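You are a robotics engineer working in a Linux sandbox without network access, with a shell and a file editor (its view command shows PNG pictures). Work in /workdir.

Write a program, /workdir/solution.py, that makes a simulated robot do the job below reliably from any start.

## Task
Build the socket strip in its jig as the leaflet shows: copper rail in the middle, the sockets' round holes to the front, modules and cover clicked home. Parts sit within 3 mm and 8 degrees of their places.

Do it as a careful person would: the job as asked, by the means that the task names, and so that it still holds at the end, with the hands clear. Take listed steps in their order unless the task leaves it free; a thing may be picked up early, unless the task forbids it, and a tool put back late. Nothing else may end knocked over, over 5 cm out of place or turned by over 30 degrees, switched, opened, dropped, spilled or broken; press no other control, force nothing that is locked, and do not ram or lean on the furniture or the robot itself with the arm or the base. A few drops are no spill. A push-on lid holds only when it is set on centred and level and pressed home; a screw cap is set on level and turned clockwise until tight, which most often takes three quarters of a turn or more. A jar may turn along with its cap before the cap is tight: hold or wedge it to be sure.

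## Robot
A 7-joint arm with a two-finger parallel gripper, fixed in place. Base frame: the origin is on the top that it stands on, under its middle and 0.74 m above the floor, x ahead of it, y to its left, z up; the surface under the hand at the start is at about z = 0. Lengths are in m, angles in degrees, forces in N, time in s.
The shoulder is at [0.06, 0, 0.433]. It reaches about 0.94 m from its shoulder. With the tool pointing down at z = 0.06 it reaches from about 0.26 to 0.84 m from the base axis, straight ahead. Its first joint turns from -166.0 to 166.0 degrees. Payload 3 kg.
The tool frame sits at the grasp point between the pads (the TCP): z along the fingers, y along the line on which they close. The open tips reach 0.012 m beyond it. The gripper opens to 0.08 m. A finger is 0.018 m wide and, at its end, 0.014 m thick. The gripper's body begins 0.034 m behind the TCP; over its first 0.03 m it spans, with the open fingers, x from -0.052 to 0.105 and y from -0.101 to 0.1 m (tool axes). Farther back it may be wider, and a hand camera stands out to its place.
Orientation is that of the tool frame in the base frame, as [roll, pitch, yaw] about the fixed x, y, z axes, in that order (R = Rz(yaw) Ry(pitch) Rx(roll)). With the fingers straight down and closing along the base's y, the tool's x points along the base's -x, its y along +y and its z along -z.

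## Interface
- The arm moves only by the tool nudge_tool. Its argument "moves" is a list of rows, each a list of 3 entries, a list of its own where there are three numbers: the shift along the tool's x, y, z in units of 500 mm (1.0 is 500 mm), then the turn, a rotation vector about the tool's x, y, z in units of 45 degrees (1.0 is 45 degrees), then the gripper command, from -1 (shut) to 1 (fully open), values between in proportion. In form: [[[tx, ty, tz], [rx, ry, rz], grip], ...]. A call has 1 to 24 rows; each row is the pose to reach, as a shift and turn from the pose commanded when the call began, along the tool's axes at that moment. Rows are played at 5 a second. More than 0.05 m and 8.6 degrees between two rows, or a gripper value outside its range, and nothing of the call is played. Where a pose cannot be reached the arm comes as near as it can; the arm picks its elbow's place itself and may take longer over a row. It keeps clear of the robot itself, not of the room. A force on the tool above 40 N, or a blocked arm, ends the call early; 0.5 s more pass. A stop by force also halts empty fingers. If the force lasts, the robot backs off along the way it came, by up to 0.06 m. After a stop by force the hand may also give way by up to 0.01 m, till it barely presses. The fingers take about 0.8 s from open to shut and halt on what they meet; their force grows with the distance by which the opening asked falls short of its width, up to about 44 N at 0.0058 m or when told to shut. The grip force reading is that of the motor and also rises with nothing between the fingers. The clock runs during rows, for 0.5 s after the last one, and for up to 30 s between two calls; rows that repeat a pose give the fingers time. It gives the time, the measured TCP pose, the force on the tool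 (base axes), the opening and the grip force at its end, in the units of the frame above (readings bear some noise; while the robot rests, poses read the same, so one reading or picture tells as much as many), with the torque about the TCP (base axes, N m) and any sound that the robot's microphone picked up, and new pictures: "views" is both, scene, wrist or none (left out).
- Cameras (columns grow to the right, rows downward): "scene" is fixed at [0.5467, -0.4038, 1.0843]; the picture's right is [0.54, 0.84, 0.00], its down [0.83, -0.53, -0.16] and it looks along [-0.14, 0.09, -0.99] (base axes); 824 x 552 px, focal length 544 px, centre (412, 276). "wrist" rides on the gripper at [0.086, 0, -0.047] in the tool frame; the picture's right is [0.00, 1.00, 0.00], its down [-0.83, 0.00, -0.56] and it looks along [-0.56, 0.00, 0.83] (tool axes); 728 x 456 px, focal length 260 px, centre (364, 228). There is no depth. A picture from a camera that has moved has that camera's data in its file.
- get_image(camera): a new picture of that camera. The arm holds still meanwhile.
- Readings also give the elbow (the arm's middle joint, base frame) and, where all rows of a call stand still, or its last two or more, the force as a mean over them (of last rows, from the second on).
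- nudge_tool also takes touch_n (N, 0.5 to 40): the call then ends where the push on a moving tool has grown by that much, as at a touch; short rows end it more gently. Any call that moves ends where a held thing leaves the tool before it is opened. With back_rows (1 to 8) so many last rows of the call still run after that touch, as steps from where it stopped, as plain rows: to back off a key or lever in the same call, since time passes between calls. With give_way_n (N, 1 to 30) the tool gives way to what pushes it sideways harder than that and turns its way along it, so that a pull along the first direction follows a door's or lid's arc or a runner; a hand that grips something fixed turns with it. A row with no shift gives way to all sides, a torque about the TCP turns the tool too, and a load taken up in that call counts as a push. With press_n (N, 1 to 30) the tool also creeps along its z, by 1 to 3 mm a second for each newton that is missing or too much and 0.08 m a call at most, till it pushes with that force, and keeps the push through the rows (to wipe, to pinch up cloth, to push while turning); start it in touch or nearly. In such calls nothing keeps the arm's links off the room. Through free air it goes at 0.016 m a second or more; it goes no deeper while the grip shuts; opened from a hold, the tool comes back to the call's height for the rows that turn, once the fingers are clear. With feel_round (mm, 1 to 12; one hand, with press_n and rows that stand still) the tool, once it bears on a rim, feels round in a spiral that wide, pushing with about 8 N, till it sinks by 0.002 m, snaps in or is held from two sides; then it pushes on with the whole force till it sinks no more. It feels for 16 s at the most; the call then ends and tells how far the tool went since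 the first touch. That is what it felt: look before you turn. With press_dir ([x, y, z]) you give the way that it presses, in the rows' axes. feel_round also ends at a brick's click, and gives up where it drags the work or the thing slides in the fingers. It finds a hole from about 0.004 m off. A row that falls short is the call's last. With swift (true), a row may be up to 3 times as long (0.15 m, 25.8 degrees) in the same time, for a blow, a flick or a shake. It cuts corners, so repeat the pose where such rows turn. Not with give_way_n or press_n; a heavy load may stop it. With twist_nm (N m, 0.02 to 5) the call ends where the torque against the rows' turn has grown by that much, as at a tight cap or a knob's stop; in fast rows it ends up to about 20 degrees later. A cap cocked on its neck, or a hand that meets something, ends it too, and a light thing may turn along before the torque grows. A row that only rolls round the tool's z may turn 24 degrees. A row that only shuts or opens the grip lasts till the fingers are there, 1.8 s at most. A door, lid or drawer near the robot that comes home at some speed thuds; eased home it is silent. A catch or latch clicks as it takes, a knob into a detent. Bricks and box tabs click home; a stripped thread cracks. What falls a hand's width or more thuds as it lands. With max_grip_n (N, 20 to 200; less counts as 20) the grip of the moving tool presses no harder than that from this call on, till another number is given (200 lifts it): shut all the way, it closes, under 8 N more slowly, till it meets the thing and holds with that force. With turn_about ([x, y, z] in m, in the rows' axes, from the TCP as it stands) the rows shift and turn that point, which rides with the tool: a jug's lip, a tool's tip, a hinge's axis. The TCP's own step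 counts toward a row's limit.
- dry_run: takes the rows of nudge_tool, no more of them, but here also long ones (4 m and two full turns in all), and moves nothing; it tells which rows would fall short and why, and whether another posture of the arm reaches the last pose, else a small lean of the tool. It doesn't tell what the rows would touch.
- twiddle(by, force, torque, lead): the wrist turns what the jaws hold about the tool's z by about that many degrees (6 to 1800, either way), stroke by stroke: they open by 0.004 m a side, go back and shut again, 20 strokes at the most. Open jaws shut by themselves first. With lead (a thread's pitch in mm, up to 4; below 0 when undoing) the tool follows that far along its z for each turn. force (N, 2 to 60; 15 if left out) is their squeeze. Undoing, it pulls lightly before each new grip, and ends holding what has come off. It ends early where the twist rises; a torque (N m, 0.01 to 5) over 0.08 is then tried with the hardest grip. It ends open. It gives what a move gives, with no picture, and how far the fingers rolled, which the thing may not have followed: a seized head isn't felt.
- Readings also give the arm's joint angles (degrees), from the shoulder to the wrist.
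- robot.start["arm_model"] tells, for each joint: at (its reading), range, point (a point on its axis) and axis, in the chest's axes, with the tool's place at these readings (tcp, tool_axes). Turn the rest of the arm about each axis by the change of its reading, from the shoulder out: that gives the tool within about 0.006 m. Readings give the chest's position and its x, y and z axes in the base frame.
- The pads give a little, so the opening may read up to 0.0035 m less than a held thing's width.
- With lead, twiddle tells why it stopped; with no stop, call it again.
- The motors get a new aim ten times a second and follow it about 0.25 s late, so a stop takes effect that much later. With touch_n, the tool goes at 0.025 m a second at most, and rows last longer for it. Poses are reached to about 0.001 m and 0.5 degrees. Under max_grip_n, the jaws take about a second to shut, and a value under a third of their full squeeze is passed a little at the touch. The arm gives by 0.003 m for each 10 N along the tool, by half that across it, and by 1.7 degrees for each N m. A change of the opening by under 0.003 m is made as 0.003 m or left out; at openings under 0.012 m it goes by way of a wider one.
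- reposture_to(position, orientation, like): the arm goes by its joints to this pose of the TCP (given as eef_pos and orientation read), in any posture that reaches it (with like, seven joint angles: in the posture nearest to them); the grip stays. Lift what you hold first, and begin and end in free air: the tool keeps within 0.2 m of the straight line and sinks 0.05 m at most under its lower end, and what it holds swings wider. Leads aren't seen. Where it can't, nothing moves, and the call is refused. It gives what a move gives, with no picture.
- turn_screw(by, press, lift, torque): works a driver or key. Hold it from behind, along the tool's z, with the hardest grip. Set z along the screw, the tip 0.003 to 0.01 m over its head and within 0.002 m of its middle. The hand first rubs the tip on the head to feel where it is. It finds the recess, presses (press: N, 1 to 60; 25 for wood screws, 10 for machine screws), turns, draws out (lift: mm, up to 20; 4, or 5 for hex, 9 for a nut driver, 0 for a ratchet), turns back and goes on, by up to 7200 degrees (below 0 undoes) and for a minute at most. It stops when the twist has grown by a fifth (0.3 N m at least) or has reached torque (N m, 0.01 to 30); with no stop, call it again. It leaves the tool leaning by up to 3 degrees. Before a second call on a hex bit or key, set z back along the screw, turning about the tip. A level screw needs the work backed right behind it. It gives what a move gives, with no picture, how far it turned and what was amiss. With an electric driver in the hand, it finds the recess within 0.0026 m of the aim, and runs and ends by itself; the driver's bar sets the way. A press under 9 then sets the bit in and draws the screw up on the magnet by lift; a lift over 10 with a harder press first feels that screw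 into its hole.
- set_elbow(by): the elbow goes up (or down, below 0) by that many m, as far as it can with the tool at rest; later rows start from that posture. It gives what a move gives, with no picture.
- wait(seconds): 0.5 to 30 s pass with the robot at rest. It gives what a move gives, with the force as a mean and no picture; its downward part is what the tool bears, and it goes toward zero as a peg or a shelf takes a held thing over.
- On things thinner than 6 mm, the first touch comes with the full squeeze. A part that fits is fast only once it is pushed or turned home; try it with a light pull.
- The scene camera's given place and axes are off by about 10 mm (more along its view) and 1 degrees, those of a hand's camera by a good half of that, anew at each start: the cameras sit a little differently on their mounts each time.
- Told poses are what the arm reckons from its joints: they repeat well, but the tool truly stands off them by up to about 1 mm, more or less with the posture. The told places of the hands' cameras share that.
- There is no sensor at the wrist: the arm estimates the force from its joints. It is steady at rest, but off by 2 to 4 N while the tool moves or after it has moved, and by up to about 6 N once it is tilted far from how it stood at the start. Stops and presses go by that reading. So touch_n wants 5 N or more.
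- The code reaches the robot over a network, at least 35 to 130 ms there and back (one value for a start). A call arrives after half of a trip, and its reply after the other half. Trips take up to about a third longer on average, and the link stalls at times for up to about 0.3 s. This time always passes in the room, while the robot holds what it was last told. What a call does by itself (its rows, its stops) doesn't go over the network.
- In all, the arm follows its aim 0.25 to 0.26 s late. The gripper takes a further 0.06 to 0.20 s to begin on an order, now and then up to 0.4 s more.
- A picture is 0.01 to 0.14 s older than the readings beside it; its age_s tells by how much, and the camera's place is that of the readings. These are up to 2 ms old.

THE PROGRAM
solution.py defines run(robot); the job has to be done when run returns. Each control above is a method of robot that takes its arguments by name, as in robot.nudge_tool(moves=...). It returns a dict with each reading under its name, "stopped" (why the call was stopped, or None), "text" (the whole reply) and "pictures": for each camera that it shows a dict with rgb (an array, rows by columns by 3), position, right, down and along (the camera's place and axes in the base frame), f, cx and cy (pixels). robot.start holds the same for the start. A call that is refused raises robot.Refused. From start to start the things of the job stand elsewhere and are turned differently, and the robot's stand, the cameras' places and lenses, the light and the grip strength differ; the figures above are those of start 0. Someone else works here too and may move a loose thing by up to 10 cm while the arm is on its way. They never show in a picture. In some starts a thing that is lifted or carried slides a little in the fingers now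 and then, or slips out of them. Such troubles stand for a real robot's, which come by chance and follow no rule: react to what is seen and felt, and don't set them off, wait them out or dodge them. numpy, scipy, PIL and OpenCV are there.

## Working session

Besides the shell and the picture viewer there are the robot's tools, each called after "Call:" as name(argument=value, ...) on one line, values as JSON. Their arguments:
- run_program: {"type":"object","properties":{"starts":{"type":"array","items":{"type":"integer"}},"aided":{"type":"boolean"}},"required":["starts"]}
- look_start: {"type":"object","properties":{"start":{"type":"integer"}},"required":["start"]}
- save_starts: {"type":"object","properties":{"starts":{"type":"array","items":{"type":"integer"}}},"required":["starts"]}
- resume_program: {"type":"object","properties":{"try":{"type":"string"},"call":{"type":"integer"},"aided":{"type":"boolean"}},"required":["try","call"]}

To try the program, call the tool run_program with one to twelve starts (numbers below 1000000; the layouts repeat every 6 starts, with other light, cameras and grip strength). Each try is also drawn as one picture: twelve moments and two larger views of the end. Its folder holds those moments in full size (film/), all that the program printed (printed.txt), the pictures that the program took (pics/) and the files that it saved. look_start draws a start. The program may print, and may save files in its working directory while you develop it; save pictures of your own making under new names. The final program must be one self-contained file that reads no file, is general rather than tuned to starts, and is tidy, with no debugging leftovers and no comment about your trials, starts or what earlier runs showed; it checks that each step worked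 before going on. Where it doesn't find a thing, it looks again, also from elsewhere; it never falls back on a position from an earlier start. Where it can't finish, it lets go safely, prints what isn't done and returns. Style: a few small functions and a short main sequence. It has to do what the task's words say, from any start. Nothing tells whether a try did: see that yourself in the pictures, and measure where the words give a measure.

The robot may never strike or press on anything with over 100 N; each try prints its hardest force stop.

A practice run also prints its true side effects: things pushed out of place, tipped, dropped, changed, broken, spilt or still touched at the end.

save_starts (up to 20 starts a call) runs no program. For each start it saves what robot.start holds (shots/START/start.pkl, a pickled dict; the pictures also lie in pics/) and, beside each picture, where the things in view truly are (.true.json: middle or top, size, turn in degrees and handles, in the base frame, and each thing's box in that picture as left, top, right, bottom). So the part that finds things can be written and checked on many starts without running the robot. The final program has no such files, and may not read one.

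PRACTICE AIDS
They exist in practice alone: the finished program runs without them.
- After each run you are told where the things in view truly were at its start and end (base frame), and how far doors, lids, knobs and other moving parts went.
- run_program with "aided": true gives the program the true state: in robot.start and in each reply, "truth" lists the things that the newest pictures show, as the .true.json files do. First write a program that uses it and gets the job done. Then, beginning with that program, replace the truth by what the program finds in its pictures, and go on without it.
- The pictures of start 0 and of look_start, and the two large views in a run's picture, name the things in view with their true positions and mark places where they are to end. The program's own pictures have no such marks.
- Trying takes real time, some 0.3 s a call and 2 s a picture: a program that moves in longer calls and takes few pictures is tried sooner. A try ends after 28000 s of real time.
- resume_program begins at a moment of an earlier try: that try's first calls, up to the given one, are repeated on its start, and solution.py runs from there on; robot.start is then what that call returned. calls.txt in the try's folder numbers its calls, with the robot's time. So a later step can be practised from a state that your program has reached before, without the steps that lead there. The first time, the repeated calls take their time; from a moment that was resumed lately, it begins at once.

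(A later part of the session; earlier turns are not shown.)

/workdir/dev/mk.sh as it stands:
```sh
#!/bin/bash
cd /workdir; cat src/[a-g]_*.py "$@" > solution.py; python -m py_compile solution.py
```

```bash
cd /workdir; cat src/c_view.py src/d_search.py
```

```text
# ---------------------------------------------------------------- pictures and pose fitting

CAMERA = shift(0.086, 0, -0.047) @ turn(y=-34.23) @ turn(z=90)
OPPONENT = np.float32([[1 / 3, 1 / 3, 1 / 3], [0.8, -0.8, 0], [0.4, 0.4, -0.8]])


def nudged(pose, change):
    """A pose changed along and about its own axes (mm and degrees)."""
    return pose @ shift(*change[:3] * MM) @ turn(*change[3:])


def fingers(opening, tips=13):
    """The boxes that the two fingers fill, in the tool's frame."""
    half_open = opening / 2 / MM
    return np.array([box(-half, half, side * (half_open + inner), side * (half_open + outer), z0, z1)
                     for side in SIDES for half, inner, outer, z0, z1 in ((10, 0, 15, -9, tips), (12, 1, 22, -22, -9),
                                                        (13, 1, 30, -60, -22))]) * MM


def hidden(points, eye, solids, pose):
    """Which points lie behind one of the boxes as seen from the eye."""
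    start = apply(inverse(pose), points)[:, None]
    ray = apply(inverse(pose), eye) - start + 1e-12
    near, far = np.sort([(solids[:, 0] + 0.3 * MM - start) / ray, (solids[:, 1] - 0.3 * MM - start) / ray], axis=0)
    return (np.maximum(near.max(axis=2), 0) < np.minimum(far.min(axis=2), 1)).any(axis=1)


class View:
    """A picture of the wrist camera. mount is the correction of the camera's told pose."""

    def __init__(self, picture, opening, mount):
        self.rgb = picture["rgb"].astype(np.float32)
        self.colour = cv2.GaussianBlur(self.rgb @ OPPONENT.T, (0, 0), 0.6)
        self.focal, self.centre = picture["f"], np.array([picture["cx"], picture["cy"]]) - 0.5
        self.told = shift(*picture["position"])
        axes = np.transpose([picture[axis] for axis in ("right", "down", "along")])
        self.told[:3, :3] = Rotation.from_matrix(axes).as_matrix()
        self.tool = self.told @ inverse(CAMERA)
        self.opening, self.mount = opening, mount

    @property
    def camera(self):
        return nudged(self.told, self.mount)

    def project(self, points):
        local = apply(inverse(self.camera), points)
        return local[..., :2] / np.maximum(local[..., 2:], 1e-3) * self.focal + self.centre

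    def on_level(self, pixels, z):
        """The points at height z that these pixels show."""
        camera, flat = self.camera, (np.asarray(pixels) - self.centre) / self.focal
        rays = flat @ camera[:3, :2].T + camera[:3, 2]
        return camera[:3, 3] + rays * (z - camera[2, 3]) / np.minimum(rays[..., 2:], -1e-3)

    def sees(self, points, things=(), margin=4):
        pixels = self.project(points)
        seen = ((pixels > margin) & (pixels < 2 * self.centre - margin)).all(axis=1)
        for solids, pose in [(fingers(self.opening), self.tool), *things]:
            if seen.any():
                seen[seen] = ~hidden(points[seen], self.camera[:3, 3], solids, pose)
        return seen

    def edges(self, points, tangents, bright, reach):
        """Looks for an edge within reach pixels of each point. Gives the edges' places,
        their normals, and weights from 0 to 1 that grow with the contrast."""
        pixels = self.project(points)
        along = unit(self.project(points + tangents * 1e-4) - pixels)
        normals = along[:, ::-1] * [1, -1]
        steps = np.arange(-reach - 1, reach + 1.25, 0.5)
        line = pixels[:, None] + normals[:, None] * steps[:, None]
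        profile = sum(cv2.remap(self.colour, np.float32(line + along[:, None] * side), None, cv2.INTER_CUBIC,
                                borderMode=cv2.BORDER_REPLICATE) for side in (-1.2, 0, 1.2)) / 3
        slope = profile[:, 2:] - profile[:, :-2]
        strength = np.linalg.norm(slope, axis=2)
        strength = np.where(bright[:, None] * slope[..., 0] < 0, 0, strength)
        before, middle, after = strength[:, :-2], strength[:, 1:-1], strength[:, 2:]
        peaks = (middle >= before) & (middle > after)
        best = np.argmax(peaks * np.sqrt(middle) / (1 + (steps[2:-2] / reach) ** 2), axis=1)
        before, middle, after, peak = (a[np.arange(len(best)), best] for a in (before, middle, after, peaks))
        offset = steps[2:-2][best] + 0.25 * peak * (before - after) / np.minimum(before + after - 2 * middle, -1e-6)
        return pixels + normals * offset[:, None], normals, peak * middle ** 2 / (middle ** 2 + 6 ** 2)


def fit(shape, pose, views, freedom, things=(), reaches=(6, 4, 2.5, 1.5, 1.5), axes=None, calibrate=False):
    """Moves a shape's edges onto those in the views. freedom is the expected error of the pose
    (3 x mm, 3 x degrees); things are the (boxes, pose) that may hide it. With calibrate, the
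    camera's mount is corrected too. Gives the pose and the share of its edges that were found."""
    spread = np.r_[freedom, [8, 8, 8, 1, 1, 1] if calibrate else []] + 1e-6
    change, mount, share = np.zeros(len(spread)), views[0].mount.copy(), 0.0

    frame = shift(*pose[:3, 3])
    frame[:3, :3] = np.eye(3) if axes is None else axes[:3, :3]
    local = inverse(frame) @ pose

    def misses(change, matches):
        if calibrate:
            views[0].mount[:] = mount + change[6:]
        moved = nudged(frame, change[:6]) @ local
        return np.concatenate([((view.project(apply(moved, points)) - places) * normals).sum(axis=1)
                               for view, points, places, normals, _ in matches])

    for reach in reaches:
        moved, matches = nudged(frame, change[:6]) @ local, []
        points, tangents = apply(moved, shape.points), shape.tangents @ moved[:3, :3].T
        for view in views:
            seen = view.sees(points, [(shape.solids, moved), *things])
            if seen.any():
                matches.append((view, shape.points[seen],
                                *view.edges(points[seen], tangents[seen], shape.bright[seen], reach)))
        if sum(len(match[1]) for match in matches) < 12:
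            return pose, 0.0
        contrast, base = np.concatenate([match[4] for match in matches]), misses(change, matches)
        slopes = np.array([(misses(change + step, matches) - base) / 0.01 for step in np.eye(len(spread)) * 0.01]).T
        step = np.zeros(len(spread))
        for scale in (reach, reach / 2, reach / 3, reach / 3):
            weights = contrast / (1 + ((base + slopes @ step) / scale) ** 2) / reach ** 2
            step = -np.linalg.solve(slopes.T * weights @ slopes + np.diag(spread ** -2),
                                    slopes.T * weights @ base + change / spread ** 2)
        change = change + step
        share = np.mean(contrast * np.exp(-misses(change, matches) ** 2))
    return nudged(frame, change[:6]) @ local, share


# ---------------------------------------------------------------- finding things

ON_TABLE = (8, 8, 0, 0, 0, 4)
FOUND = 0.48


def blurred(image, sigma):
    return cv2.GaussianBlur(np.float32(image), (0, 0), sigma)


def tint(rgb):
    """A colour apart from its brightness."""
    level = np.log(rgb + 5)
    return level - level.mean(axis=-1, keepdims=True)


def painted(view, kind):
    """Which pixels have the colour of a kind of thing."""
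    hue, tolerance, palest, richest, darkest, lightest = PAINTS[kind]
    hues, saturations, values = cv2.split(cv2.cvtColor(blurred(view.rgb, 0.7), cv2.COLOR_RGB2HSV))
    values /= np.median(values)
    return ((np.abs((hues - hue + 180) % 360 - 180) <= tolerance) & (saturations >= palest) & (saturations <= richest)
            & (values >= darkest) & (values <= lightest))


def grain(view, sigma, things):
    """Strength and direction of the edges round each pixel, as the square of a complex number.
    The edges of the fingers and of known things are left out."""
    across, down = (cv2.Sobel(view.colour, cv2.CV_32F, *axis, scale=1 / 8) for axis in ((1, 0), (0, 1)))
    field = ((down - 1j * across) ** 2).sum(axis=2) / ((across ** 2 + down ** 2).sum(axis=2) + 4 ** 2)
    coarse = np.mgrid[2:field.shape[1]:4, 2:field.shape[0]:4].T
    free = view.sees(view.on_level(coarse.reshape(-1, 2), MM), things, margin=0).reshape(coarse.shape[:2])
    field *= cv2.erode(cv2.resize(np.float32(free), field.shape[::-1]), np.ones((3, 3)))
    return np.pad(blurred(field.real, sigma) + 1j * blurred(field.imag, sigma), 1)


def agreement(view, field, points, tangents):
    """How well each row of edge points follows the edges in a picture."""
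    pixels = view.project(points)
    along = (view.project(points + tangents * MM) - pixels) @ [1, -1j]
    columns, rows = np.clip(pixels + 1.5, 0, np.array(field.shape[::-1]) - 1).astype(int).transpose(2, 0, 1)
    return (field[rows, columns] * np.exp(2j * np.angle(along))).real.mean(axis=1)


def slid_to_end(view, pose):
    """A held rail's pose, slid along it to where its colour ends against the grey shell; its long edges don't tell that."""
    side = np.sign(apply(inverse(pose), view.camera[:3, 3])[0])
    places = np.arange(65, 135, 0.1)
    places = places[view.sees(apply(pose, np.outer(places, [side * MM, 0, 0])), margin=1)]
    foot = np.array([view.project(apply(pose @ shift(y=y * MM), np.outer(places, [side * MM, 0, 0]))) for y in (-1, 0, 1)])
    red, _, blue = cv2.remap(blurred(view.rgb, 0.8), np.float32(foot), None, cv2.INTER_CUBIC).mean(axis=0).T
    warmth = np.log((red + 10) / (blue + 10))
    rough = places[np.argmax(np.cumsum(np.clip(warmth - np.median(warmth[-30:]) - 0.2, -0.15, 0.15)))]
    end = places[np.argmin(np.gradient(red - blue) * (np.abs(places - rough) < 1))]
    return pose @ shift((end - 97.5) * side * MM)


class Thing:
    def __init__(self, kind, pose):
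        self.kind, self.shape, self.pose = kind, SHAPES[kind], pose
        self.in_hand, self.seated, self.lost = None, False, False


class Scene:
    """The things that have been found, and the colour of the table under them."""

    def __init__(self):
        self.things, self.vacant, self.bench = [], [], None

    def all(self, kind):
        return [thing for thing in self.things if thing.kind == kind]

    def solids(self, *left_out):
        return [(STAND, np.eye(4))] + [(thing.shape.solids, thing.pose) for thing in self.things
                                       if thing not in left_out and not thing.lost]

    def spots(self, view, thing, anchor, pitch, radius):
        """Places near a thing's last one that have its colour, with table round about."""
        breadth = np.ptp(thing.shape.solids[0], axis=0)[:2].min() * view.focal / (view.camera[2, 3] - anchor[2])
        bare = np.zeros(view.rgb.shape[:2], bool)
        if self.bench is not None:
            bare = np.linalg.norm(tint(blurred(view.rgb, 1)) - self.bench, axis=2) < 0.08
        likely = blurred(painted(view, thing.kind) & ~bare, max(0.3 * breadth, pitch / 2))[::pitch, ::pitch] > 0.15
        if self.bench is not None:
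            likely &= blurred(bare[::pitch, ::pitch], max(breadth, 10) / pitch) > 0.1
        spots = view.on_level(np.argwhere(likely)[:, ::-1] * pitch, anchor[2])
        spots = spots[np.linalg.norm((spots - thing.pose[:3, 3])[:, :2], axis=1) < radius]
        return spots[view.sees(spots, self.solids(thing))]

    def guesses(self, view, thing, rest, radius, count=4):
        """The poses, lying in one way on the table, that agree best with a picture."""
        shape, body = thing.shape, thing.shape.solids[0]
        anchor = apply(rest, np.r_[body.mean(axis=0)[:2], body[1, 2]])
        pitch = int(max(2, np.linalg.norm(np.ptp(shape.bounds, axis=0)) * view.focal / view.camera[2, 3] / 45))
        spots = self.spots(view, thing, anchor, pitch, radius)
        if not len(spots):
            return []
        shown = ~hidden(shape.points, apply(inverse(rest), [0, 0, 1]), shape.solids, np.eye(4))
        swing = 45 if thing.kind == "leaflet" else 180
        turns = np.array([turn(z=yaw_of(thing.pose) + yaw) @ shift(*-anchor) @ rest for yaw in range(-swing, swing, 5)])
        points = np.array([apply(pose, shape.points[shown]) for pose in turns])
        tangents = shape.tangents[shown] @ turns[:, :3, :3].transpose(0, 2, 1)
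        field = grain(view, 0.7 * pitch, self.solids(thing))
        pairs = np.indices((len(spots), len(turns))).reshape(2, -1).T
        for samples, kept in ((16, 8000), (160, 2000)):
            some = np.linspace(0, shown.sum() - 1, samples).astype(int)
            scores = [agreement(view, field, spots[spot, None] + points[:, some][yaw], tangents[:, some][yaw])
                      for spot, yaw in (part.T for part in np.array_split(pairs, len(pairs) * samples // 10 ** 5 + 1))]
            pairs = pairs[np.argsort(-np.concatenate(scores))[:kept]]
        poses = []
        while len(pairs) and len(poses) < count:
            spot, yaw = pairs[0]
            poses.append(shift(*spots[spot]) @ turns[yaw])
            apart = np.linalg.norm(spots[pairs[:, 0]] - spots[spot], axis=1) > 0.3 * np.ptp(shape.bounds, axis=0)[:2].min()
            pairs = pairs[apart | ((pairs[:, 1] - yaw + 3) % 36 > 6)]
        return poses

    def best_fit(self, thing, poses, views):
        """Fits a thing from several poses, then from the winner's twins. Gives the best pose and its share."""
        others = self.solids(thing)

        def best(starts):
            fits = [fit(thing.shape, start, views, ON_TABLE, others) for start in starts]
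            fits = [(pose, share) for pose, share in fits if gap(thing.shape.solids, pose, others) > -4 * MM]
            return max(fits, key=lambda result: result[1], default=(thing.pose, 0.0))

        pose, share = best(poses)
        if share > 0.25:
            pose, share = best([pose] + [pose @ twin for twin in TWINS.get(thing.kind, ())])
        if thing.kind in TWO_WAY and pose[:3, 0] @ thing.pose[:3, 0] < 0:
            pose = pose @ turn(z=180)
        return pose, share

    def find(self, thing, views, radius):
        """Looks for a thing within a radius of its pose, and corrects the pose if it is found."""
        for view in views:
            guesses = self.guesses(view, thing, RESTS.get(thing.kind, np.eye(4)), radius)
            guesses = [fit(thing.shape, guess, [view], ON_TABLE)[0] for guess in guesses]
            pose, share = self.best_fit(thing, guesses + [thing.pose] * (thing in self.things), views)
            if share > (0.75 if thing.kind == "leaflet" else FOUND):
                thing.pose = pose
                return True
        return False

    def learn_bench(self, view, jig):
        """Takes the table's colour from a band round the jig."""
        band = apply(jig.pose, Shape(jig.shape.solids, outline(440, 130, -8)).points)
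        columns, rows = view.project(band[view.sees(band)]).astype(int).T
        self.bench = np.median(tint(view.rgb[rows, columns]), axis=0)
```

```bash
cd /workdir; cat src/e_plan.py src/f_arm.py
```

```text
# ---------------------------------------------------------------- reach and room

HAND = np.array([box(-35, 35, -100, 100, -100, -37), box(-53, 107, -19, 19, -85, -34), block(92, 92, -250, -100)]) * MM
TABLE = (np.array([block(4000, 4000, -100, 0)]) * MM, np.eye(4))
HOVER = 45 * MM
EASY = 14
DETOURS = ((0, 0), (20, 0), (45, 0), (80, 0), (0, 60), (130, 0), (25, 120), (200, 0), (80, 160), (280, 0))


def raised(pose, height):
    return shift(z=height) @ pose


def backed(pose, distance=HOVER):
    return pose @ shift(z=-distance)


def station(frame, x, y, z, heading, pitch):
    """The tool's pose that puts the camera at a point of a frame."""
    pose = frame @ turn(z=heading) @ DOWN @ turn(y=pitch)
    pose[:3, 3] = apply(frame, [x, y, z]) - pose[:3, :3] @ CAMERA[:3, 3]
    return pose


class Chain:
    """The arm's joints."""

    def __init__(self, start):
        model = start["arm_model"]
        self.zero, self.axes = np.array(model["at"]), unit(np.array(model["axis"]))
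        self.points = np.add(model["point"], start["chest position"])
        self.tip = shift(*np.add(model["tcp"], start["chest position"]))
        self.tip[:3, :3] = Rotation.from_matrix(np.transpose(model["tool_axes"])).as_matrix()
        self.low, self.high = (np.array(model["range"]) + [5, -5]).T
        self.low[2:5], self.high[2:5] = (-40, 38, -100), (40, 171, 100)

    def links(self, joints):
        steps = [shift(*point) @ turn(*axis * angle) @ shift(*-point)
                 for point, axis, angle in zip(self.points, self.axes, joints - self.zero)]
        return list(itertools.accumulate(steps, np.matmul))

    def tool(self, joints):
        return self.links(joints)[-1] @ self.tip

    def forearm(self, joints):
        """Boxes round the forearm and the wrist."""
        links = self.links(joints)
        centres = np.linspace(apply(links[3], self.points[3]), apply(links[5], self.points[5]), 5)
        return centres[:, None] + np.array([[-55], [55]]) * MM

    def solve(self, goal, seed=None):
        """The joints for a pose of the tool, with the elbow up, or None."""
        if seed is None:
            bearing = np.degrees(np.arctan2(goal[1, 3], goal[0, 3] - self.points[0, 0]))
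            seed = [bearing, 20, 0, 125, 0, 30, (bearing - yaw_of(goal) + 45) % 360 - 225]

        def misses(joints):
            error = self.tool(joints) - goal
            return np.r_[error[:3, 3] / MM, error[:3, :3].ravel() * 200, 0.02 * joints[2:5:2]]

        result = least_squares(misses, np.clip(seed, self.low + 1, self.high - 1), bounds=(self.low, self.high), max_nfev=40)
        return result.x if np.abs(result.fun[:12]).max() < 0.5 else None


class Grasp:
    """A way to hold a part. pose is the tool's, in the part's frame, as the fingers shut; held is the
    same once the part is lifted, and release as it is let go at its seat."""

    def __init__(self, kind, heading, pitch, roll, offset):
        body, twist = SHAPES[kind].solids[0], abs((heading + 45) % 90 - 45)
        level = turn(z=heading) @ shift(-offset * MM, 0, GRIP_HEIGHTS[kind] * MM) @ DOWN @ turn(y=pitch)
        self.pose = level @ shift(z=10 * MM) @ turn(x=roll) @ shift(z=-10 * MM)
        self.heading = heading
        self.held = level if kind in RAILS else self.pose
        self.release = raised(self.held, 5.3 * MM * (kind in RAILS))
        self.width = 2 * np.abs(apply(inverse(level), corners_of(body))[:, 1]).max()
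        self.opening = min(self.width + 12.5 * MM, 80 * MM)
        self.cost = abs(pitch) / 2 + 2 * abs(roll) + 1.5 * twist + abs(offset) / 2 + (heading != 180)


def seating_grasps(kind):
    """Grasps across a part, with the hand nearly upright. A rail is held off its middle, so
    that the camera sees its end, and it rolls into line with the pads as they shut."""
    rolls = (0, 5, -5, 10, -10, 14, -14, 18, -18, 22, -22) if kind in RAILS else (0,)
    offsets = (-28,) if kind in RAILS else (0, 30, -30, 60, -60) if kind in ("shell", "cover") else (0,)
    return [Grasp(kind, *way) for way in itertools.product((0, 180), (0, 8, -8, 15), rolls, offsets)]


def fetching_grasps(kind):
    """Grasps from any side, good enough to bring a module out of a tight place."""
    offsets = (0, np.ptp(SHAPES[kind].solids[0], axis=0).min() / MM / 3)
    ways = itertools.product(range(0, 360, 15), (0, -10, 15, 25, 35, 45, 55), (0, 10, -10, 20, -20), offsets)
    return [Grasp(kind, *way) for way in ways] if kind in ("socket", *POCKETS) else []


class Planner:
    """Chooses grasps and routes that the arm can reach and that keep it clear of things."""

    def __init__(self, chain, scene):
        self.chain, self.scene = chain, scene

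    def room(self, tool, opening, obstacles, approach=0.0):
        """The gap round the hand at a pose, and on the last stretch of its way there."""
        hand = np.concatenate([HAND, fingers(opening, tips=10)])
        hand[:, 0, 2] -= approach
        return gap(hand, tool, [TABLE, *obstacles])

    def arm_room(self, joints):
        return gap(self.chain.forearm(joints), np.eye(4), [(leaflet.shape.solids, leaflet.pose)
                                                           for leaflet in self.scene.all("leaflet")])

    def grasp_room(self, part, pose, hold, opening):
        return self.room(pose @ hold, opening, [*self.scene.solids(part), (part.shape.solids, pose)], HOVER)

    def strain(self, tool):
        """How awkward the arm stands at a pose and on the way in; infinite where it can't get there."""
        postures = []
        for pose in (tool, backed(tool)):
            postures.append(self.chain.solve(pose))
            if postures[-1] is None or self.arm_room(postures[-1]) < 0:
                return np.inf
        slack = np.minimum(postures - self.chain.low, self.chain.high - postures)
        return np.abs(postures)[:, 2:5:2].mean() / 3 + 2 * max(0, 8 - slack.min())

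    def allows(self, part, pose, hold, opening, margin=2.5 * MM, strain=np.inf):
        return self.grasp_room(part, pose, hold, opening) > margin and self.strain(pose @ hold) < strain

    def picks(self, part, pose, choice, worst=np.inf):
        """The grasps that can take a part lying at a pose, the best first."""
        rooms = [self.grasp_room(part, pose, grasp.pose, grasp.opening) for grasp in choice]
        queue = sorted((choice[i].cost - 6 * min(room / MM, 6), i, False) for i, room in enumerate(rooms) if room > 2.5 * MM)
        while queue:
            cost, i, solved = heapq.heappop(queue)
            if solved:
                yield choice[i]
            elif (strain := self.strain(pose @ choice[i].pose)) < worst:
                heapq.heappush(queue, (cost + strain, i, True))

    def stopovers(self, part):
        """Vacant places on the table where a part can be put down."""
        poses = [place @ turn(z=yaw) for place in self.scene.vacant for yaw in (0, 90, -90, 180)]
        return [pose for pose in poses if gap(part.shape.solids, pose, self.scene.solids(part)) > 8 * MM]

    def plan(self, part, seat):
        """A grasp, with the stopover from which the part has to be taken anew if that grasp
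        can't seat it. None where the part can't be taken."""
        choice, stopovers = seating_grasps(part.kind), self.stopovers(part)
        seats = functools.cache(lambda grasp: self.allows(part, seat, grasp.release, grasp.opening, strain=EASY))

        def direct(pose):
            return next(filter(seats, self.picks(part, pose, choice, worst=EASY)), None)

        if grasp := direct(part.pose):
            return grasp, None
        useful = functools.cache(lambda i: direct(stopovers[i]))
        for grasp in self.picks(part, part.pose, fetching_grasps(part.kind)):
            for i, pose in enumerate(stopovers):
                if useful(i) and self.allows(part, pose, grasp.held, grasp.opening, strain=EASY):
                    return grasp, pose
        return None

    def clear(self, start, end, opening, load, margin):
        """Whether hand, load and arm keep a margin on the way between two postures."""
        obstacles = self.scene.solids(load)
        for joints in np.linspace(start, end, int(np.abs(end - start) @ [0.6, 0.6, 0.3, 0.4, 0.2, 0.2, 0.2]) + 2):
            tool = self.chain.tool(joints)
            if (self.room(tool, opening, obstacles) < margin or self.arm_room(joints) < 0
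                    or load and gap(load.shape.solids, tool @ load.in_hand, obstacles) < margin):
                return False
        return True

    def route(self, start, goal, opening, load):
        """Postures that lead to a pose by the least detour up and away from the leaflet; None if there is no way."""
        end = self.chain.solve(goal)
        if end is None:
            return None
        away = sum(unit(leaflet.pose[:3, 2] * [1, 1, 0]) for leaflet in self.scene.all("leaflet")) + np.zeros(3)

        @functools.cache
        def aside(side, up, out):
            joints = (start, end)[side]
            if up + out == 0:
                return joints
            moved = self.chain.solve(shift(*away * out * MM) @ raised(self.chain.tool(joints), up * MM), joints)
            return moved if moved is not None and self.clear(joints, moved, opening, load, MM) else None

        detours = sorted(itertools.product(DETOURS, DETOURS), key=np.sum)
        for margin, (leave, arrive) in itertools.product((14, 7, 3), detours):
            first, last = aside(0, *leave), aside(1, *arrive)
            if first is not None and last is not None and self.clear(first, last, opening, load, margin * MM):
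                swing = np.linspace(first, last, int(abs(last - first)[0] / 45) + 2)[1:]
                return [first] * any(leave) + list(swing) + [end] * any(arrive)
        return None


# ---------------------------------------------------------------- the arm

class Mishap(Exception):
    """A step went wrong and can be tried again."""


class Arm:
    """Moves the tool. Its poses are those that go with the wrist camera's told place."""

    def __init__(self, robot):
        self.robot, self.reply, self.opening = robot, robot.start, robot.start["width"]
        self.chain, self.mount, self.bias = Chain(robot.start), np.zeros(6), np.zeros(3)
        self.aim, self.snapped, self.emptied = self.pose, False, False

    @property
    def pose(self):
        pose = shift(*self.bias + self.reply["eef_pos"])
        pose[:3, :3] = Rotation.from_euler("xyz", self.reply["orientation"], degrees=True).as_matrix()
        return pose

    @property
    def joints(self):
        return np.array(self.reply["joint angles"])

    @property
    def width(self):
        return self.reply["width"]

    def note(self, reply):
        self.reply = reply
        self.snapped |= "snap" in str(reply.get("heard"))
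        self.emptied |= "left the tool" in str(reply["stopped"])

    def move(self, goal, step=0.04, rest=0, **options):
        """Goes straight to a pose. Tells whether it got there without a stop."""
        change = inverse(self.aim) @ goal
        along, about = change[:3, 3], turn_of(change)
        count = min(22, 1 + int(max(np.linalg.norm(along) / step, np.linalg.norm(about) / 8)))
        grip = float(np.clip(self.opening / 0.04 - 1, -1, 1))
        rows = [[list(along * share / 0.5), list(about * share / 45), grip] for share in np.linspace(0, 1, count + 1)[1:]]
        self.note(self.robot.nudge_tool(moves=rows + rows[-1:] * rest, **options))
        arrived = not self.reply["stopped"] and not any("reach" in key for key in self.reply)
        self.aim = goal if arrived else self.pose
        return arrived

    def grip(self, opening):
        self.opening = opening
        self.move(self.aim, rest=2)

    def swing(self, joints):
        """Goes by the joints to a posture. Tells whether it got there."""
        goal = self.chain.tool(joints)
        angles = Rotation.from_matrix(goal[:3, :3]).as_euler("xyz", degrees=True)
        try:
            self.note(self.robot.reposture_to(position=list(goal[:3, 3]), orientation=list(angles), like=list(joints)))
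        except self.robot.Refused:
            return False
        self.aim = self.pose
        return not self.reply["stopped"]

    def look(self):
        view = View(self.robot.get_image(camera="wrist")["pictures"]["wrist"], self.width, self.mount)
        self.bias, self.aim = view.tool[:3, 3] - self.reply["eef_pos"], view.tool
        return view
```

```bash
cd /workdir; cat src/g_job.py
```

```text
# ---------------------------------------------------------------- the job

JIG_STATIONS = ((0, -0.03, 0.3, 270, 25), (0, -0.05, 0.2, 270, 0), (0, -0.03, 0.16, 225, 0),
                (-0.1, 0, 0.14, 180, 0), (0, 0.03, 0.2, 135, 0), (0, 0.05, 0.2, 90, 0))
TABLE_STATIONS = ((-0.15, 0, 0.3, 150, 34), (0.15, 0.08, 0.3, 90, 34), (0.15, -0.08, 0.3, 270, 34))
FIRST_TOUCH = {"socket": 5.5 * MM}
SILENT = ("shell", "boot")
RAIL_TOUCH = 25.5 * MM
NUDGES = [shift(x * MM, y * MM) for x, y in ((0, 0), (0, 0), (0.8, 0), (-0.8, 0), (0, 0.8), (0, -0.8))]


class Failure(Exception):
    """The job can't be finished."""


class Assembly:
    def __init__(self, robot):
        self.robot, self.arm, self.scene = robot, Arm(robot), Scene()
        self.planner = Planner(self.arm.chain, self.scene)
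        self.base = self.load = None

    # ---- getting about

    def travel(self, goal):
        route = self.planner.route(self.arm.joints, goal, self.arm.width, self.load)
        if route is None:
            raise Mishap("there is no clear way")
        for joints in route:
            arrived = self.arm.swing(joints)
            self.check_load()
            if not arrived:
                raise Mishap("the arm didn't get there")

    def check_load(self):
        """Follows the held part. If the fingers are empty, it is taken to lie somewhere below them."""
        if part := self.load:
            part.pose = self.arm.pose @ part.in_hand
            if self.arm.emptied or self.arm.width < np.ptp(part.shape.solids[0], axis=0).min() / 2 + MM:
                part.pose, part.lost, self.load = shift(*part.pose[:2, 3]) @ turn(z=yaw_of(part.pose)), True, None
                raise Mishap("the fingers are empty")

    def views_from(self, stations):
        """Pictures from those of the tool's poses that it can get to."""
        for pose in stations:
            with contextlib.suppress(Mishap):
                self.travel(pose)
                yield self.arm.look()

    # ---- finding the kit

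    def overviews(self):
        """Pictures from high above the work that the room's camera looks at, then from beside it."""
        camera = self.robot.start["pictures"]["scene"]
        middle = camera["position"] - np.multiply(camera["along"], camera["position"][2] / camera["along"][2])
        shoulder = shift(*self.arm.chain.points[0, :2])
        bearing = np.degrees(np.arctan2(*(middle - shoulder[:3, 3])[1::-1]))
        self.arm.opening = 12 * MM
        self.arm.move(raised(self.arm.aim, max(0, 0.42 - self.arm.aim[2, 3])))
        return self.views_from(station(shoulder @ turn(z=bearing + side), 0.45, 0, 0.55, heading, 34)
                               for side in (0, 15, -15) for heading in (90, 270))

    def find_jig(self, more):
        """Finds the jig in two pictures taken opposite ways round. It lies halfway between
        where they show it, and the difference gives a first correction of the camera's mount."""
        for views in zip(more, more):
            jig, twin = Thing("jig", np.eye(4)), Thing("jig", np.eye(4))
            if self.scene.find(jig, views[:1], 1.0) and self.scene.find(twin, views[1:], 1.0):
                error = (twin.pose - jig.pose)[:3, 3] / 2
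                jig.pose, self.arm.mount[:3] = shift(*error) @ jig.pose, error @ views[0].told[:3, :3] / MM
                self.base, self.scene.things = jig, [jig]
                self.scene.learn_bench(views[0], jig)
                return list(views)
        raise Failure("the jig wasn't found")

    def calibrate(self, views):
        """Corrects the camera's mount and the jig's pose. Tells whether the pictures agree."""
        jig = self.base
        jig.pose, share = fit(jig.shape, jig.pose, views, ON_TABLE, self.scene.solids(jig),
                              reaches=(8, 6, 4, 2.5, 1.5, 1.5), calibrate=True)
        return share > FOUND

    def discover(self, kind, views, more):
        """Adds a thing to the scene; takes more pictures until one shows it."""
        thing = Thing(kind, self.base.pose)
        while not self.scene.find(thing, views, 0.7):
            views.insert(0, next(more, None))
            if views[0] is None:
                raise Failure(f"the {kind} wasn't found")
        self.scene.things.append(thing)

    def survey(self):
        more = self.overviews()
        views = self.find_jig(more)
        self.calibrate(views)
        self.discover("leaflet", views, more)
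        for view in self.views_from(station(self.base.pose, *place) for place in JIG_STATIONS):
            views.append(view)
            self.calibrate(views)
        if not self.calibrate(views):
            raise Failure("the jig couldn't be measured")
        views[:0] = self.views_from(station(self.base.pose, *place) for place in TABLE_STATIONS)
        more = self.views_from(station(self.base.pose, x, y, 0.25, heading, 34) for heading in (270, 180, 90)
                               for x in (0.25, -0.25, 0) for y in (-0.08, 0.1))
        for kind in ("rack", "cover", *(step[0] for step in STEPS if step[0] not in ("cover", *RAILS))):
            self.discover(kind, views, more)
        self.find_rails(views)

    def find_rails(self, views):
        """Measures the rail in each slot of the rack; the reddest is the copper one."""
        rails, redness = [], []
        for y in (-30, 0, 30):
            rail = Thing("brass", self.scene.all("rack")[0].pose @ shift(0, y * MM, 6 * MM))
            rail.pose, _ = self.scene.best_fit(rail, [rail.pose @ shift(x * MM) for x in range(-16, 17, 4)], views)
            spine = apply(rail.pose, np.linspace([-90, 0, 11], [90, 0, 11]) * MM)
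            pixels = [view.project(spine[view.sees(spine, self.scene.solids())]).astype(int).T for view in views]
            redness.append(sum(int(painted(view, "copper")[rows, columns].sum()) - int(painted(view, "brass")[rows, columns].sum())
                               for view, (columns, rows) in zip(views, pixels)))
            rails.append(rail)
        rails[np.argmax(redness)].kind = "copper"
        self.scene.things += rails

    def hunt(self, part):
        """Looks round about for a part that isn't where it was."""
        frame = shift(*part.pose[:2, 3]) @ turn(z=yaw_of(self.base.pose))
        stations = (station(frame, x, y, z, heading, 25) for z in (0.2, 0.3)
                    for x, y in ((0, 0), (0.05, -0.1), (-0.05, -0.1)) for heading in (180, 90, 270))
        self.arm.opening, views = 12 * MM, []
        self.arm.move(backed(self.arm.aim, 20 * MM))
        for view in itertools.islice(self.views_from(stations), 5):
            views.insert(0, view)
            if len(views) > 1 and self.scene.find(part, views, 0.4):
                part.lost = False
                return
        raise Failure(f"the {part.kind} is lost")

    # ---- moving parts

    def choose(self, kind, seat):
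        """A loose part of a kind with a plan for it; those near the arm's base are the hardest and go last."""
        loose = [part for part in self.scene.all(kind) if not part.seated]
        for part in loose:
            if part.lost:
                self.hunt(part)
        for part in sorted(loose, key=lambda part: -np.linalg.norm(part.pose[:2, 3] - self.arm.chain.points[0, :2])):
            if plan := self.planner.plan(part, seat):
                return part, *plan
        raise Failure(f"the {kind} can't be reached")

    def approach(self, part, grasp):
        """Hovers over a part and measures it. Tells whether it still lies as the grasp was planned."""
        expected = part.pose
        self.travel(backed(part.pose @ grasp.pose))
        self.arm.grip(min(80 * MM, grasp.opening + 10 * MM))
        view, share = self.arm.look(), 0.0
        if part.kind in RAILS:
            pose, share = fit(part.shape, part.pose, [view], (0, 3, 0, 0, 0, 1), self.scene.solids(part), axes=part.pose)
        if share > FOUND:
            part.pose = pose
        elif not self.scene.find(part, [view], 0.15):
            part.lost = True
            return False
        change = inverse(expected) @ part.pose
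        return (np.linalg.norm(change[:3, 3]) < 12 * MM and np.linalg.norm(turn_of(change)) < 8
                and self.planner.allows(part, part.pose, grasp.pose, grasp.opening, margin=1.5 * MM))

    def take(self, part, grasp):
        goal = part.pose @ grasp.pose
        self.arm.opening = grasp.opening
        self.arm.move(backed(goal), rest=1)
        if not self.arm.move(goal, step=0.01, touch_n=12):
            raise Mishap("the hand met something")
        self.arm.grip(0)
        self.arm.emptied = False
        part.in_hand, self.load = inverse(grasp.held), part
        if part.kind == "shell":
            self.scene.vacant = [part.pose @ shift(x) for x in (0, 0.06, -0.06, 0.12, -0.12)]
        self.check_load()
        self.arm.move(backed(goal), step=0.02)
        self.check_load()

    def let_go(self, opening):
        self.arm.grip(opening)
        self.load = None
        self.arm.move(backed(self.arm.aim), step=0.02)

    def set_down(self, part, pose, opening):
        goal = pose @ inverse(part.in_hand)
        self.travel(backed(goal))
        self.arm.move(raised(goal, 10 * MM))
        self.arm.move(raised(goal, -MM), step=0.005, touch_n=8)
        self.check_load()
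        self.let_go(opening)
        part.pose = pose

    def measure_load(self, view):
        """Corrects the held part's place in the hand; it can slide and swivel between the pads."""
        part = self.load
        (pose, share), (slid, slid_share) = (
            fit(part.shape, view.tool @ part.in_hand, [view], freedom, reaches=reaches, axes=view.tool)
            for freedom, reaches in (((1, 0.5, 0.5, 0.3, 0.3, 0.5), (5, 3, 1.5, 1.5)),
                                     ((5, 0.5, 5, 0.3, 5, 0.5), (16, 10, 6, 4, 2.5, 1.5, 1.5))))
        part.pose = slid if slid_share > max(share + 0.06, 0.4) else pose
        if part.kind in RAILS:
            part.pose = slid_to_end(view, pose)
        part.in_hand = inverse(view.tool) @ part.pose

    def measure_base(self, view):
        pose, share = fit(self.base.shape, self.base.pose, [view], (1, 1, 0, 0, 0, 0.3),
                          self.scene.solids(self.base), reaches=(4, 2.5, 1.5, 1.5))
        if share > 0.3:
            change = pose @ inverse(self.base.pose)
            for thing in self.scene.things:
                if thing.seated or thing is self.base:
                    thing.pose = change @ thing.pose

    def push_home(self, part, goal):
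        """Pushes the held part down in small steps; the arm's lag tells the force. Tells whether it went home."""
        touch = FIRST_TOUCH.get(part.kind, 1.5 * MM)
        self.arm.move(raised(goal, touch), step=0.01, touch_n=12)
        while not self.arm.snapped:
            height, lag = self.arm.pose[2, 3] - goal[2, 3], self.arm.pose[2, 3] - self.arm.aim[2, 3]
            if part.kind in SILENT and lag > 2.5 * MM and height < 1.5 * MM:
                return True
            if lag > (4.5 * MM if height > touch + 2 * MM else 10.5 * MM) or height < -8 * MM:
                self.arm.move(self.arm.aim, rest=3)
                self.arm.move(raised(goal, height), rest=2)
                return self.arm.snapped
            self.arm.move(raised(goal, self.arm.aim[2, 3] - goal[2, 3] - 2 * MM))
            self.check_load()
        return True

    def insert(self, part, grasp, place, nudge):
        self.travel(backed(self.base.pose @ place @ grasp.release))
        view = self.arm.look()
        self.measure_load(view)
        self.measure_base(view)
        goal = self.base.pose @ nudge @ place @ inverse(part.in_hand)
        self.arm.move(raised(goal, 40 * MM), rest=1)
        self.arm.snapped = False
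        if part.kind in RAILS:
            done = self.arm.move(raised(goal, 5.3 * MM), step=0.01, touch_n=12)
        else:
            done = self.push_home(part, goal)
        self.check_load()
        if not done:
            self.arm.move(raised(goal, HOVER), step=0.02)
            raise Mishap("it didn't go in")
        self.let_go(grasp.opening)
        part.pose = self.base.pose @ place

    def bed_rail(self, place, grasp):
        """Feels with the shut fingers whether both ends of a rail are down, and drags a high end off the wall under it."""
        middle = self.base.pose @ place @ shift(z=RAIL_TOUCH) @ turn(z=grasp.heading) @ DOWN
        self.arm.opening = 0
        for _ in range(4):
            heights = []
            for x in (-0.05, 0.05):
                self.arm.move(raised(middle @ shift(x), 12 * MM))
                self.arm.move(raised(middle @ shift(x), -1.5 * MM), step=0.005, rest=1)
                heights.append(self.arm.pose[2, 3] - middle[2, 3])
                self.arm.move(raised(middle @ shift(x), 12 * MM))
            if max(heights) < 2 * MM and np.ptp(heights) < 1.5 * MM:
                break
            self.arm.move(raised(middle, 12 * MM))
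            self.arm.move(raised(middle, np.mean(heights) - 3.5 * MM), step=0.005)
            self.arm.move(self.arm.aim @ shift(np.sign(heights[0] - heights[1]) * 5 * MM), step=0.002)
            self.arm.move(raised(self.arm.aim, 12 * MM))
        self.arm.move(raised(self.arm.aim, HOVER - 12 * MM))
        return max(heights) < 2 * MM

    def sits(self, part, place):
        """Checks in a picture that a part is in its place."""
        view = self.arm.look()
        self.measure_base(view)
        pose, share = fit(part.shape, self.base.pose @ place, [view], (2, 2, 2, 1, 1, 1), self.scene.solids(part))
        error = inverse(self.base.pose @ place) @ pose
        part.pose = self.base.pose @ place
        return share > 0.3 and np.abs(error[:3, 3]).max() < 2.8 * MM and np.linalg.norm(turn_of(error)) < 5

    def install(self, kind, place):
        nudges = itertools.cycle(NUDGES)
        for _ in range(12):
            try:
                if not self.load:
                    part, grasp, stopover = self.choose(kind, self.base.pose @ place)
                    if not self.approach(part, grasp):
                        continue
                    self.take(part, grasp)
                if stopover is not None:
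                    self.set_down(part, stopover, grasp.opening)
                    continue
                self.insert(part, grasp, place, next(nudges))
                if kind in RAILS and not self.bed_rail(place, grasp) or not self.sits(part, place):
                    raise Failure(f"the {kind} isn't in its place")
                part.seated = True
                if kind == "shell":
                    self.base = part
                return
            except Mishap as mishap:
                print(f"{kind}: {mishap}")
                if not self.load:
                    self.arm.move(backed(self.arm.aim, max(0, 0.075 - self.arm.aim[2, 3])))
        raise Failure(f"the {kind} couldn't be put in")


def run(robot):
    job = Assembly(robot)
    try:
        job.survey()
        for kind, *place in STEPS:
            job.install(kind, shift(*np.multiply(place, MM)))
    except Failure as failure:
        print(f"Not finished: {failure}.")
    job.arm.move(raised(job.arm.aim, 0.1))
```

```bash
cd /workdir; tail -40 solution.py; cat dev/res.py; cat dev/l.sh; ls runs | tail
```

```text
@_wrap(Assembly,'choose')
def _(old,s,*a):
    t0=time.time(); r=old(s,*a); print('  plan',r[0].kind,_p(r[0].pose),r[1].way,'via' if r[2] is not None else '',f'{time.time()-t0:.0f}s'); return r
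@_wrap(Assembly,'measure_load')
def _(old,s,v):
    P=v.tool@s.load.in_hand; n=len(_S); r=old(s,v); print('  load',_d(P,s.load.pose),[(round(float(x[1]),2),_d(P,x[0]).tolist()) for x in _S[n:]]); return r
@_wrap(Assembly,'measure_base')
def _(old,s,v):
    P=s.base.pose; old(s,v); print('  base',_d(P,_S[-1][0]),round(_S[-1][1],2))
@_wrap(Assembly,'sits')
def _(old,s,part,place):
    r=old(s,part,place); print('  sits' if r else '! sits',part.kind,_d(s.base.pose@place,_S[-1][0]),round(_S[-1][1],2)); return r
@_wrap(Assembly,'install')
def _(old,s,kind,place): print('==',kind,f'real {time.time()-_T0:.0f}s'); return old(s,kind,place)
_ste=slid_to_end
def slid_to_end(v,P):
    r=_ste(v,P); print('  end',_d(P,r)[0]); return r
@_wrap(Assembly,'bed_rail')
def _(old,s,*a):
    r=old(s,*a); print('  bed' if r else '! bed',r); return r

import base64,zlib
_D=pickle.loads(zlib.decompress(base64.b64decode(b'eJy1mHlAE8cex0HCIVe9D0BBFKQqaBVQFBiE2OUSuUUeiklYSCAkaRJA8KJVy2G8V0E8wBs88MCrVpioqKAFRRQFURA8EFTw1QsVebubXbTVUPDV/SPZnf3NfD+/3/xmdmYSGes1jFTIayFmIVOP44VJuRgCZPu1fjB/HC9TjxbGCKSYbIAgJloUbxXKEYpRq+gYvpTHEotZ8ZhMN1SMcoQCiVQcw5Fi6zCZOmmJyTQFYQqTdZiHyjLMRZWNJWG+mIWHqofGMoyrIVMPk8aLUKJKj/BJWEqy4q2aTNUe8/Lycm/HL/LHQ0WKsVNcxoW3xbn+tFhdrqffS7jQXNsplavz4BhmJJcfb72hxk2Awa3yhZNPXoerd+8etrnsOsTwajJ1NirgcDGuOleLoOBq0wxq+MN3uLL1R2Vu3y/p6tZOO+uQeBc41PJ7F5BtasSyOCw8KLMxi8/bZXgwfsW4fVJcEktf1Jil9k6CsWWPXyS0N8PBJYdmss0d83dU6R+tdygHMYpyUELZNYxy/65PyyKHYxdvxWXaPoQnwIBYlZeL8s0Z6fOWrp2Ur+ilFmB26U257cPvHVQ6vVoAwfo1fKk3gnTKxivne66539/U475Svvs752o+KByX/634TtcUhrxyVc4Xn6S+yci0QSnfshP7n64ImPbN4ie6up1dMFI53xjXxT/sCq1Tyie4Oee02BH5ZvGruJ+g3tNfOZ8jMr5go16jUj6nrZZ9Lw7y7VL8UJk6PjHgMwo+Voj5hSFgRaP4pMEWSqXCaBMJF+XzMZkGBxVIxShhhIDijcSVgcBqt1NzbMBCBKw86dO0bOhJVMaQ8BIoq4q0FTNqpoQh4MARS/1AxmAEpGYWxBYdtUNlavGsOAxxCkwkOWQMKY8vxacgmXa4UCgNlQpFoQmKNhLZ0689z3mPgPU/a4y4M9YQjcERudNk2mwxSyIxEbN4fIyLkKaXcX0cAoFVh0wKN+2qR8A66enIRa23Ua4baVD08uyqEItXCBDRjdI8XI8OFq6nhwp3OmmfTNZ/i4CNCndpbR2OUCRCxX8R74jItxb/guMXc/sl3ENycW35kj6CtBXfTLsn/mUJM2HjXdThNtH9C54hsJ5sLwgBRwRkr9PSu5NG99B1O4WADfTNZsVX62/SqpR0R6ocn7btEu4OLa0nEXKiUKlJtDAsho9+FvVKhIiBKwIUfgV9Jr+HTMVgBGyn+b7oORUXBOQMIGq6d1G+2oKI8PcI2EoNg6+U7wh8tuKmi/IVilh1V97pX5KvIVXmfEPv43hSDleZfB3Z470+6/uOjKOwELCDHhady+81IlOUltdni1FWFD7elejfo25AlmJ00foYMSj7ze/IeATsVJT8oz41OGl9DpcljlCuXx4WTAB/Fv40OuqU218bfl1JDC6vTL32zliDzIK4z9RltNP/p7oOvmrliUw4wlhUTIvf+JOYHc4gsMz88bzrbS8QsPqvob+h+Fh8Mp1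05MaXxOnv4UczSlyTj7LC+Sg93cFCMtIjca/pAX+GEDLIooWr7pETET7lEinJ9kLAVcXcSwoHyJUK02YxqExDyuUJIiTE989CphbJi/jCyvjjCsK2TVab9gsAUw89OtOOryA+HNlh9i7qcYHHYNNVZ7YVAxubLXl4OagMu3NpOW6X3ntzkIqbFViev/fu7nvVsPcaG71SVysY3WCfmrnncYHf8G3PCfvCC9UjReaJoCsrCK8UKb5u+BisTnAPtl9kPGw7COa1vhz0obkGOvsbqG/NbgIbN7A/mF87CJlvifJmsGlYEW6XCUbfT1HJOboP/vE6e82v3rUQmc/39FIdkX/bM6gh4XgTCCB2Ae01oCIyr1FyLKYbuAwxixPVKWv24Ubp1KUu8OSCC1lEaLmP2Hbagb4OuhOeXVl9+iigykEOZSeetK/pSYR1ftSWvfrt1dVw6TvhCkOJtQPzpkmdcwC9GGsBk/efcvDTGNylxaOCVZ1K/05g496sKntp+N7xzy2l7QRskMrdh572AQ5t66fMF7feAFQ5iKfstDEn+/5nIxzWCI6cdvihDB735tePPBuRb8AU8FunBHTA7pv1c0Wmcf8urSQpWMWKsTNYVcuZR5u1vKHtINfMDzhsaLPhlYErXcDKWb3bd+wtBg3/fXukDYdFzMODzTW8oduVWWLPyb6gkbPpyJPmaph8vuXlrYm+MO/O4p2T0lyAo7+5P94OGCR7su99n5+7lgXJBKyG4tPWKe1T6dLiZJ43YDnaLidoR/k9MG0NZIIyRmzksLxiMDvgHJNQP/5s4Y6sKG9gu+HVdYNgd2C8Fq3VH1cNz205gfmEukMHxgx9W28mCFr7upGwDy9yuebPSe46LRd2hjl04sN+K7V9gc+IXn4E5sJwLZu0mUzwdpjv4t9PFgMjLLo3IRttZ7hkq64vsDaLrn7xzg0IhyTFWA2vgXN2xpgdUnWH/nNOXHfGMQ1MzzSTbk0/F/7dkX8NM8p53vKSowIgtzO+3YJjZpb02rwuiQnqTG6FncCjOeEhdqKFSNSfzvvIjwlAlHmI07scBMzfkj2p1LESvumrdXZHPgLFI0IKrouYYAxzhzaR2L2CdXa0zfnXMHvNz4t/sloCxvhs2P8Ix7zVfP0/QdZM0PdFiVf4pmIAd/bNwsuB4IrOwKA1EnBeLdZ81YxpQPo6Z4mRWwVknSzaZc2dBjdzGXF2BkwwcAbXgsC0vsnx3B3fDUyZJvX97zRHXSrOrT1/WAiyPeoam3Hcu0PLgOUDF/Dcct/Imn3FQDc3t6aZ6PyRxtj6I0LwIHrRGb1GJhBtflhyQVQOC5w93E+2MWFkRB9P/lUXMHLB4bEErn9/3z1sXndw1cnlQqewqYbTDuQFesOBXv1SiUzVGp3hwTrIBKOf2a11O1gMzIbcnUtk3tJ989f+7u8N9xYEWF2d7Qp0AoS6xo9qYQY7oSIpyBWi8eePpR9jguGXN6oQsP1nHTT/5V13YDUUS8tOaRsKLAWH74TDlW3n+K9x2pzFmWsuzmWC4ogFm9tPFQPzwhFZr3D1uNoSjnt1OGx+91skM80HPBvsWfU+oQ4aTFX1eLPKB6qdrPN7EM8Ec2UFbMI7Y2A/XRNL6U4mUCvRr5pbBSPHPmo4oHxu9VzpwdPcc0/p3HpKK/PWiEXdwWUodoqdsE7Ynh8cmc4HJdXj7f7EWe23Rv+WtqLSsf9t3cv5RcXgwOFETWIu2Jj1k000brc/NGBXWHoImOjXOnwqqx4aN5n1EqWHwCGwaCq2wNA+bKVn6XvcPk1H+tY06UCXWDvjo+ygZki/Cea7t9knT+WyGk2f2FjYVppG2/x6jC6n26Ofy3VyfpwwZ/pp19mpy0rj/Oz+ZgcnHy2KLcjM6BKf4ptK7vo7jWXNBN73Y2JngfMOcwfh/QtT1Pr2ZCS5AEne/aiyaxfBsS1G6kRs9CQBKwziZ4H3iX4VfvZ+4ODb82sCYRUc4nO52drJD27ZdlWUF+cCmm5kWxH9zvYuvJBTntT1fo/UVsXXuJ2QtjpfULn6iydYkpFeSmRoSvD0qKyJTCDe2v5yefZlsORDGoNQjpu+UMMn2RPkvnD32C7wAaOGVewMKaiCTLuoRXUiH+jQMtP09lgm8PRq5hH26U3xvhVG3Rr+ipOcTuPKdbas/MPHDcwebqFBLKwkfv1sTz91Bnt+7zOjPLcYyIR3/Ijx9CQ/p3FVkBvAeswym38vEAzXMpamyKtgKlNsG1wfCC8nHPQ6cN8ZpAQ8yCDs9YbfujlMq+u0+MYgUsgTSL+UBZrLSNZJE4irr588nLge/uhEPk+oh+TzhWAnuk3F/xSnDGIT9zhMrjiGl0hZYilGHAH2ZImjQ/ENH8onH3uwyIN0RB54l9jkGSPwv9Q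+B7ZQm1wnVi4pgsAcamfo5FJLqiDymUbkbgmVqYtZggjycJBsLSxRYeBE3aBkaZCcKqVuUOW2ToNUqFL0H23lTnRp+NxPSiNNqNLZVAs4pYgIM00JcqnTA7pHOm7QLr2+llwqmvwOAQn0ydJ1YmM4vVzxev/b/ZUNjs4IzBNYHS4cfwl/HTCetcCwSvF699AZsaG3chF4a9Ouer/XVxCQZydvevqW2aXXO8fYb30CDyPw7pQSm+ygeARmUY2jMgZrHk9C+/gZOwJaPnWiuS216reXwQjM8Blcqhkq+puPTh1ntINGbRxXoI9X+BCypszLnqr9urRyQNJoBO72zbe37W2NgMm2dU1GLpbka7jZZcyuhHl8BN4X8pgRk4YgsEHhDVX7TdZqy1o9vDZjEHEygMBRn9amHhBA30CaHB8vEj4vDCW9TFFcqExNyhFhSqIjrxuMji4/h8p6SoVCfihrHtoRIbrVDvYOQQVlR2mHXVcpY4jzHVQiNREJJTwpTyjA/tIj0ICueltxIorGxFj9D4tB9wk=')))
def restore(robot):
    robot.start.update(_D['start']); job=Assembly(robot); job.arm.mount[:]=_D['mount']; job.scene.bench=_D['bench']; job.scene.vacant=_D.get('vacant',[])
    for kind,pose,ih,seated in _D['things']:
        t=Thing(kind,pose); t.seated=seated; t.in_hand=ih; job.scene.things.append(t)
        if ih is not None: job.load=t; job.arm.opening=0
        if kind=='jig' or kind=='shell' and seated: job.base=t
    return job
def run(robot):
    job=restore(robot); arm=job.arm; part=job.load; place=shift(-153*MM,0,4*MM)
    v=arm.look(); job.measure_load(v); job.measure_base(v)
    seat=job.base.pose@place
    for ch in [(2.5,0,0,0,0,0),(0,2.5,0,0,0,0),(-2,-2,0,0,0,0)]:
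        goal=nudged(seat,np.array(ch,float))@inverse(part.in_hand)
        arm.move(raised(goal,14*MM),rest=1); arm.move(raised(goal,3*MM),rest=1); _print(ch,_d(seat,arm.pose@part.in_hand),arm.reply['wrist_force'],arm.reply['time_s'])
        arm.move(arm.aim,rest=3,press_n=15,feel_round=4); _print(_d(seat,arm.pose@part.in_hand),arm.reply['wrist_force'],arm.reply['time_s'],{k:v for k,v in arm.reply.items() if k not in robot.start and k!='text'},arm.reply['stopped'])
        arm.aim=arm.pose
        arm.move(raised(arm.aim,25*MM)); _print('  up',_d(arm.aim,arm.pose)); v=arm.look(); job.measure_load(v)
"""python dev/res.py RUN K body.py : builds solution.py that resumes at look K of a run"""
import sys,glob,pickle,base64,os,re,zlib
d=sorted(glob.glob(f'/workdir/runs/{sys.argv[1]}*'))[0]; k=int(sys.argv[2]); D=pickle.load(open(f'{d}/v{k:03d}.pkl','rb')); D.pop('pic')
s=int(d.split('start')[1])
f=f'{d}/start.pkl' if os.path.exists(f'{d}/start.pkl') else f'/workdir/shots/{s}/start.pkl'
S=pickle.load(open(f,'rb')); D['start']={x:S[x] for x in ('arm_model','chest position')}
calls=[l.split()[0] for l in open(f'{d}/calls.txt') if 'get_image' in l]
open('/tmp/state.py','w').write(f'''
import base64,zlib
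_D=pickle.loads(zlib.decompress(base64.b64decode({base64.b64encode(zlib.compress(pickle.dumps(D)))!r})))
def restore(robot):
    robot.start.update(_D['start']); job=Assembly(robot); job.arm.mount[:]=_D['mount']; job.scene.bench=_D['bench']; job.scene.vacant=_D.get('vacant',[])
    for kind,pose,ih,seated in _D['things']:
        t=Thing(kind,pose); t.seated=seated; t.in_hand=ih; job.scene.things.append(t)
        if ih is not None: job.load=t; job.arm.opening=0
        if kind=='jig' or kind=='shell' and seated: job.base=t
    return job
''')
os.system(f'/workdir/dev/mk.sh dev/log.py /tmp/state.py {sys.argv[3]}'); print('try',os.path.basename(d),'call',calls[k-1])
#!/bin/bash
# compact view of a log: dev/l.sh RUN [from-pattern] [to-pattern]
sed -n "/${2:-.}/,/${3:-zzzz}/p" /workdir/runs/$1*/log.txt | grep -v '^    swing\|move take.*F[^s]*$\|move grip\|move let_go' | sed 's/move push_home//; s/ bias.*//; s/stopped=stopped in row/STOP/; s/ tilt 0.0//; s/-0\. /0 /g; s/  */ /g' | cut -c1-${W:-125}
017_start12
017_start13
017_start14
018_start14
019_start15
019_start16
019_start17
019_start18
019_start19
019_start20
```

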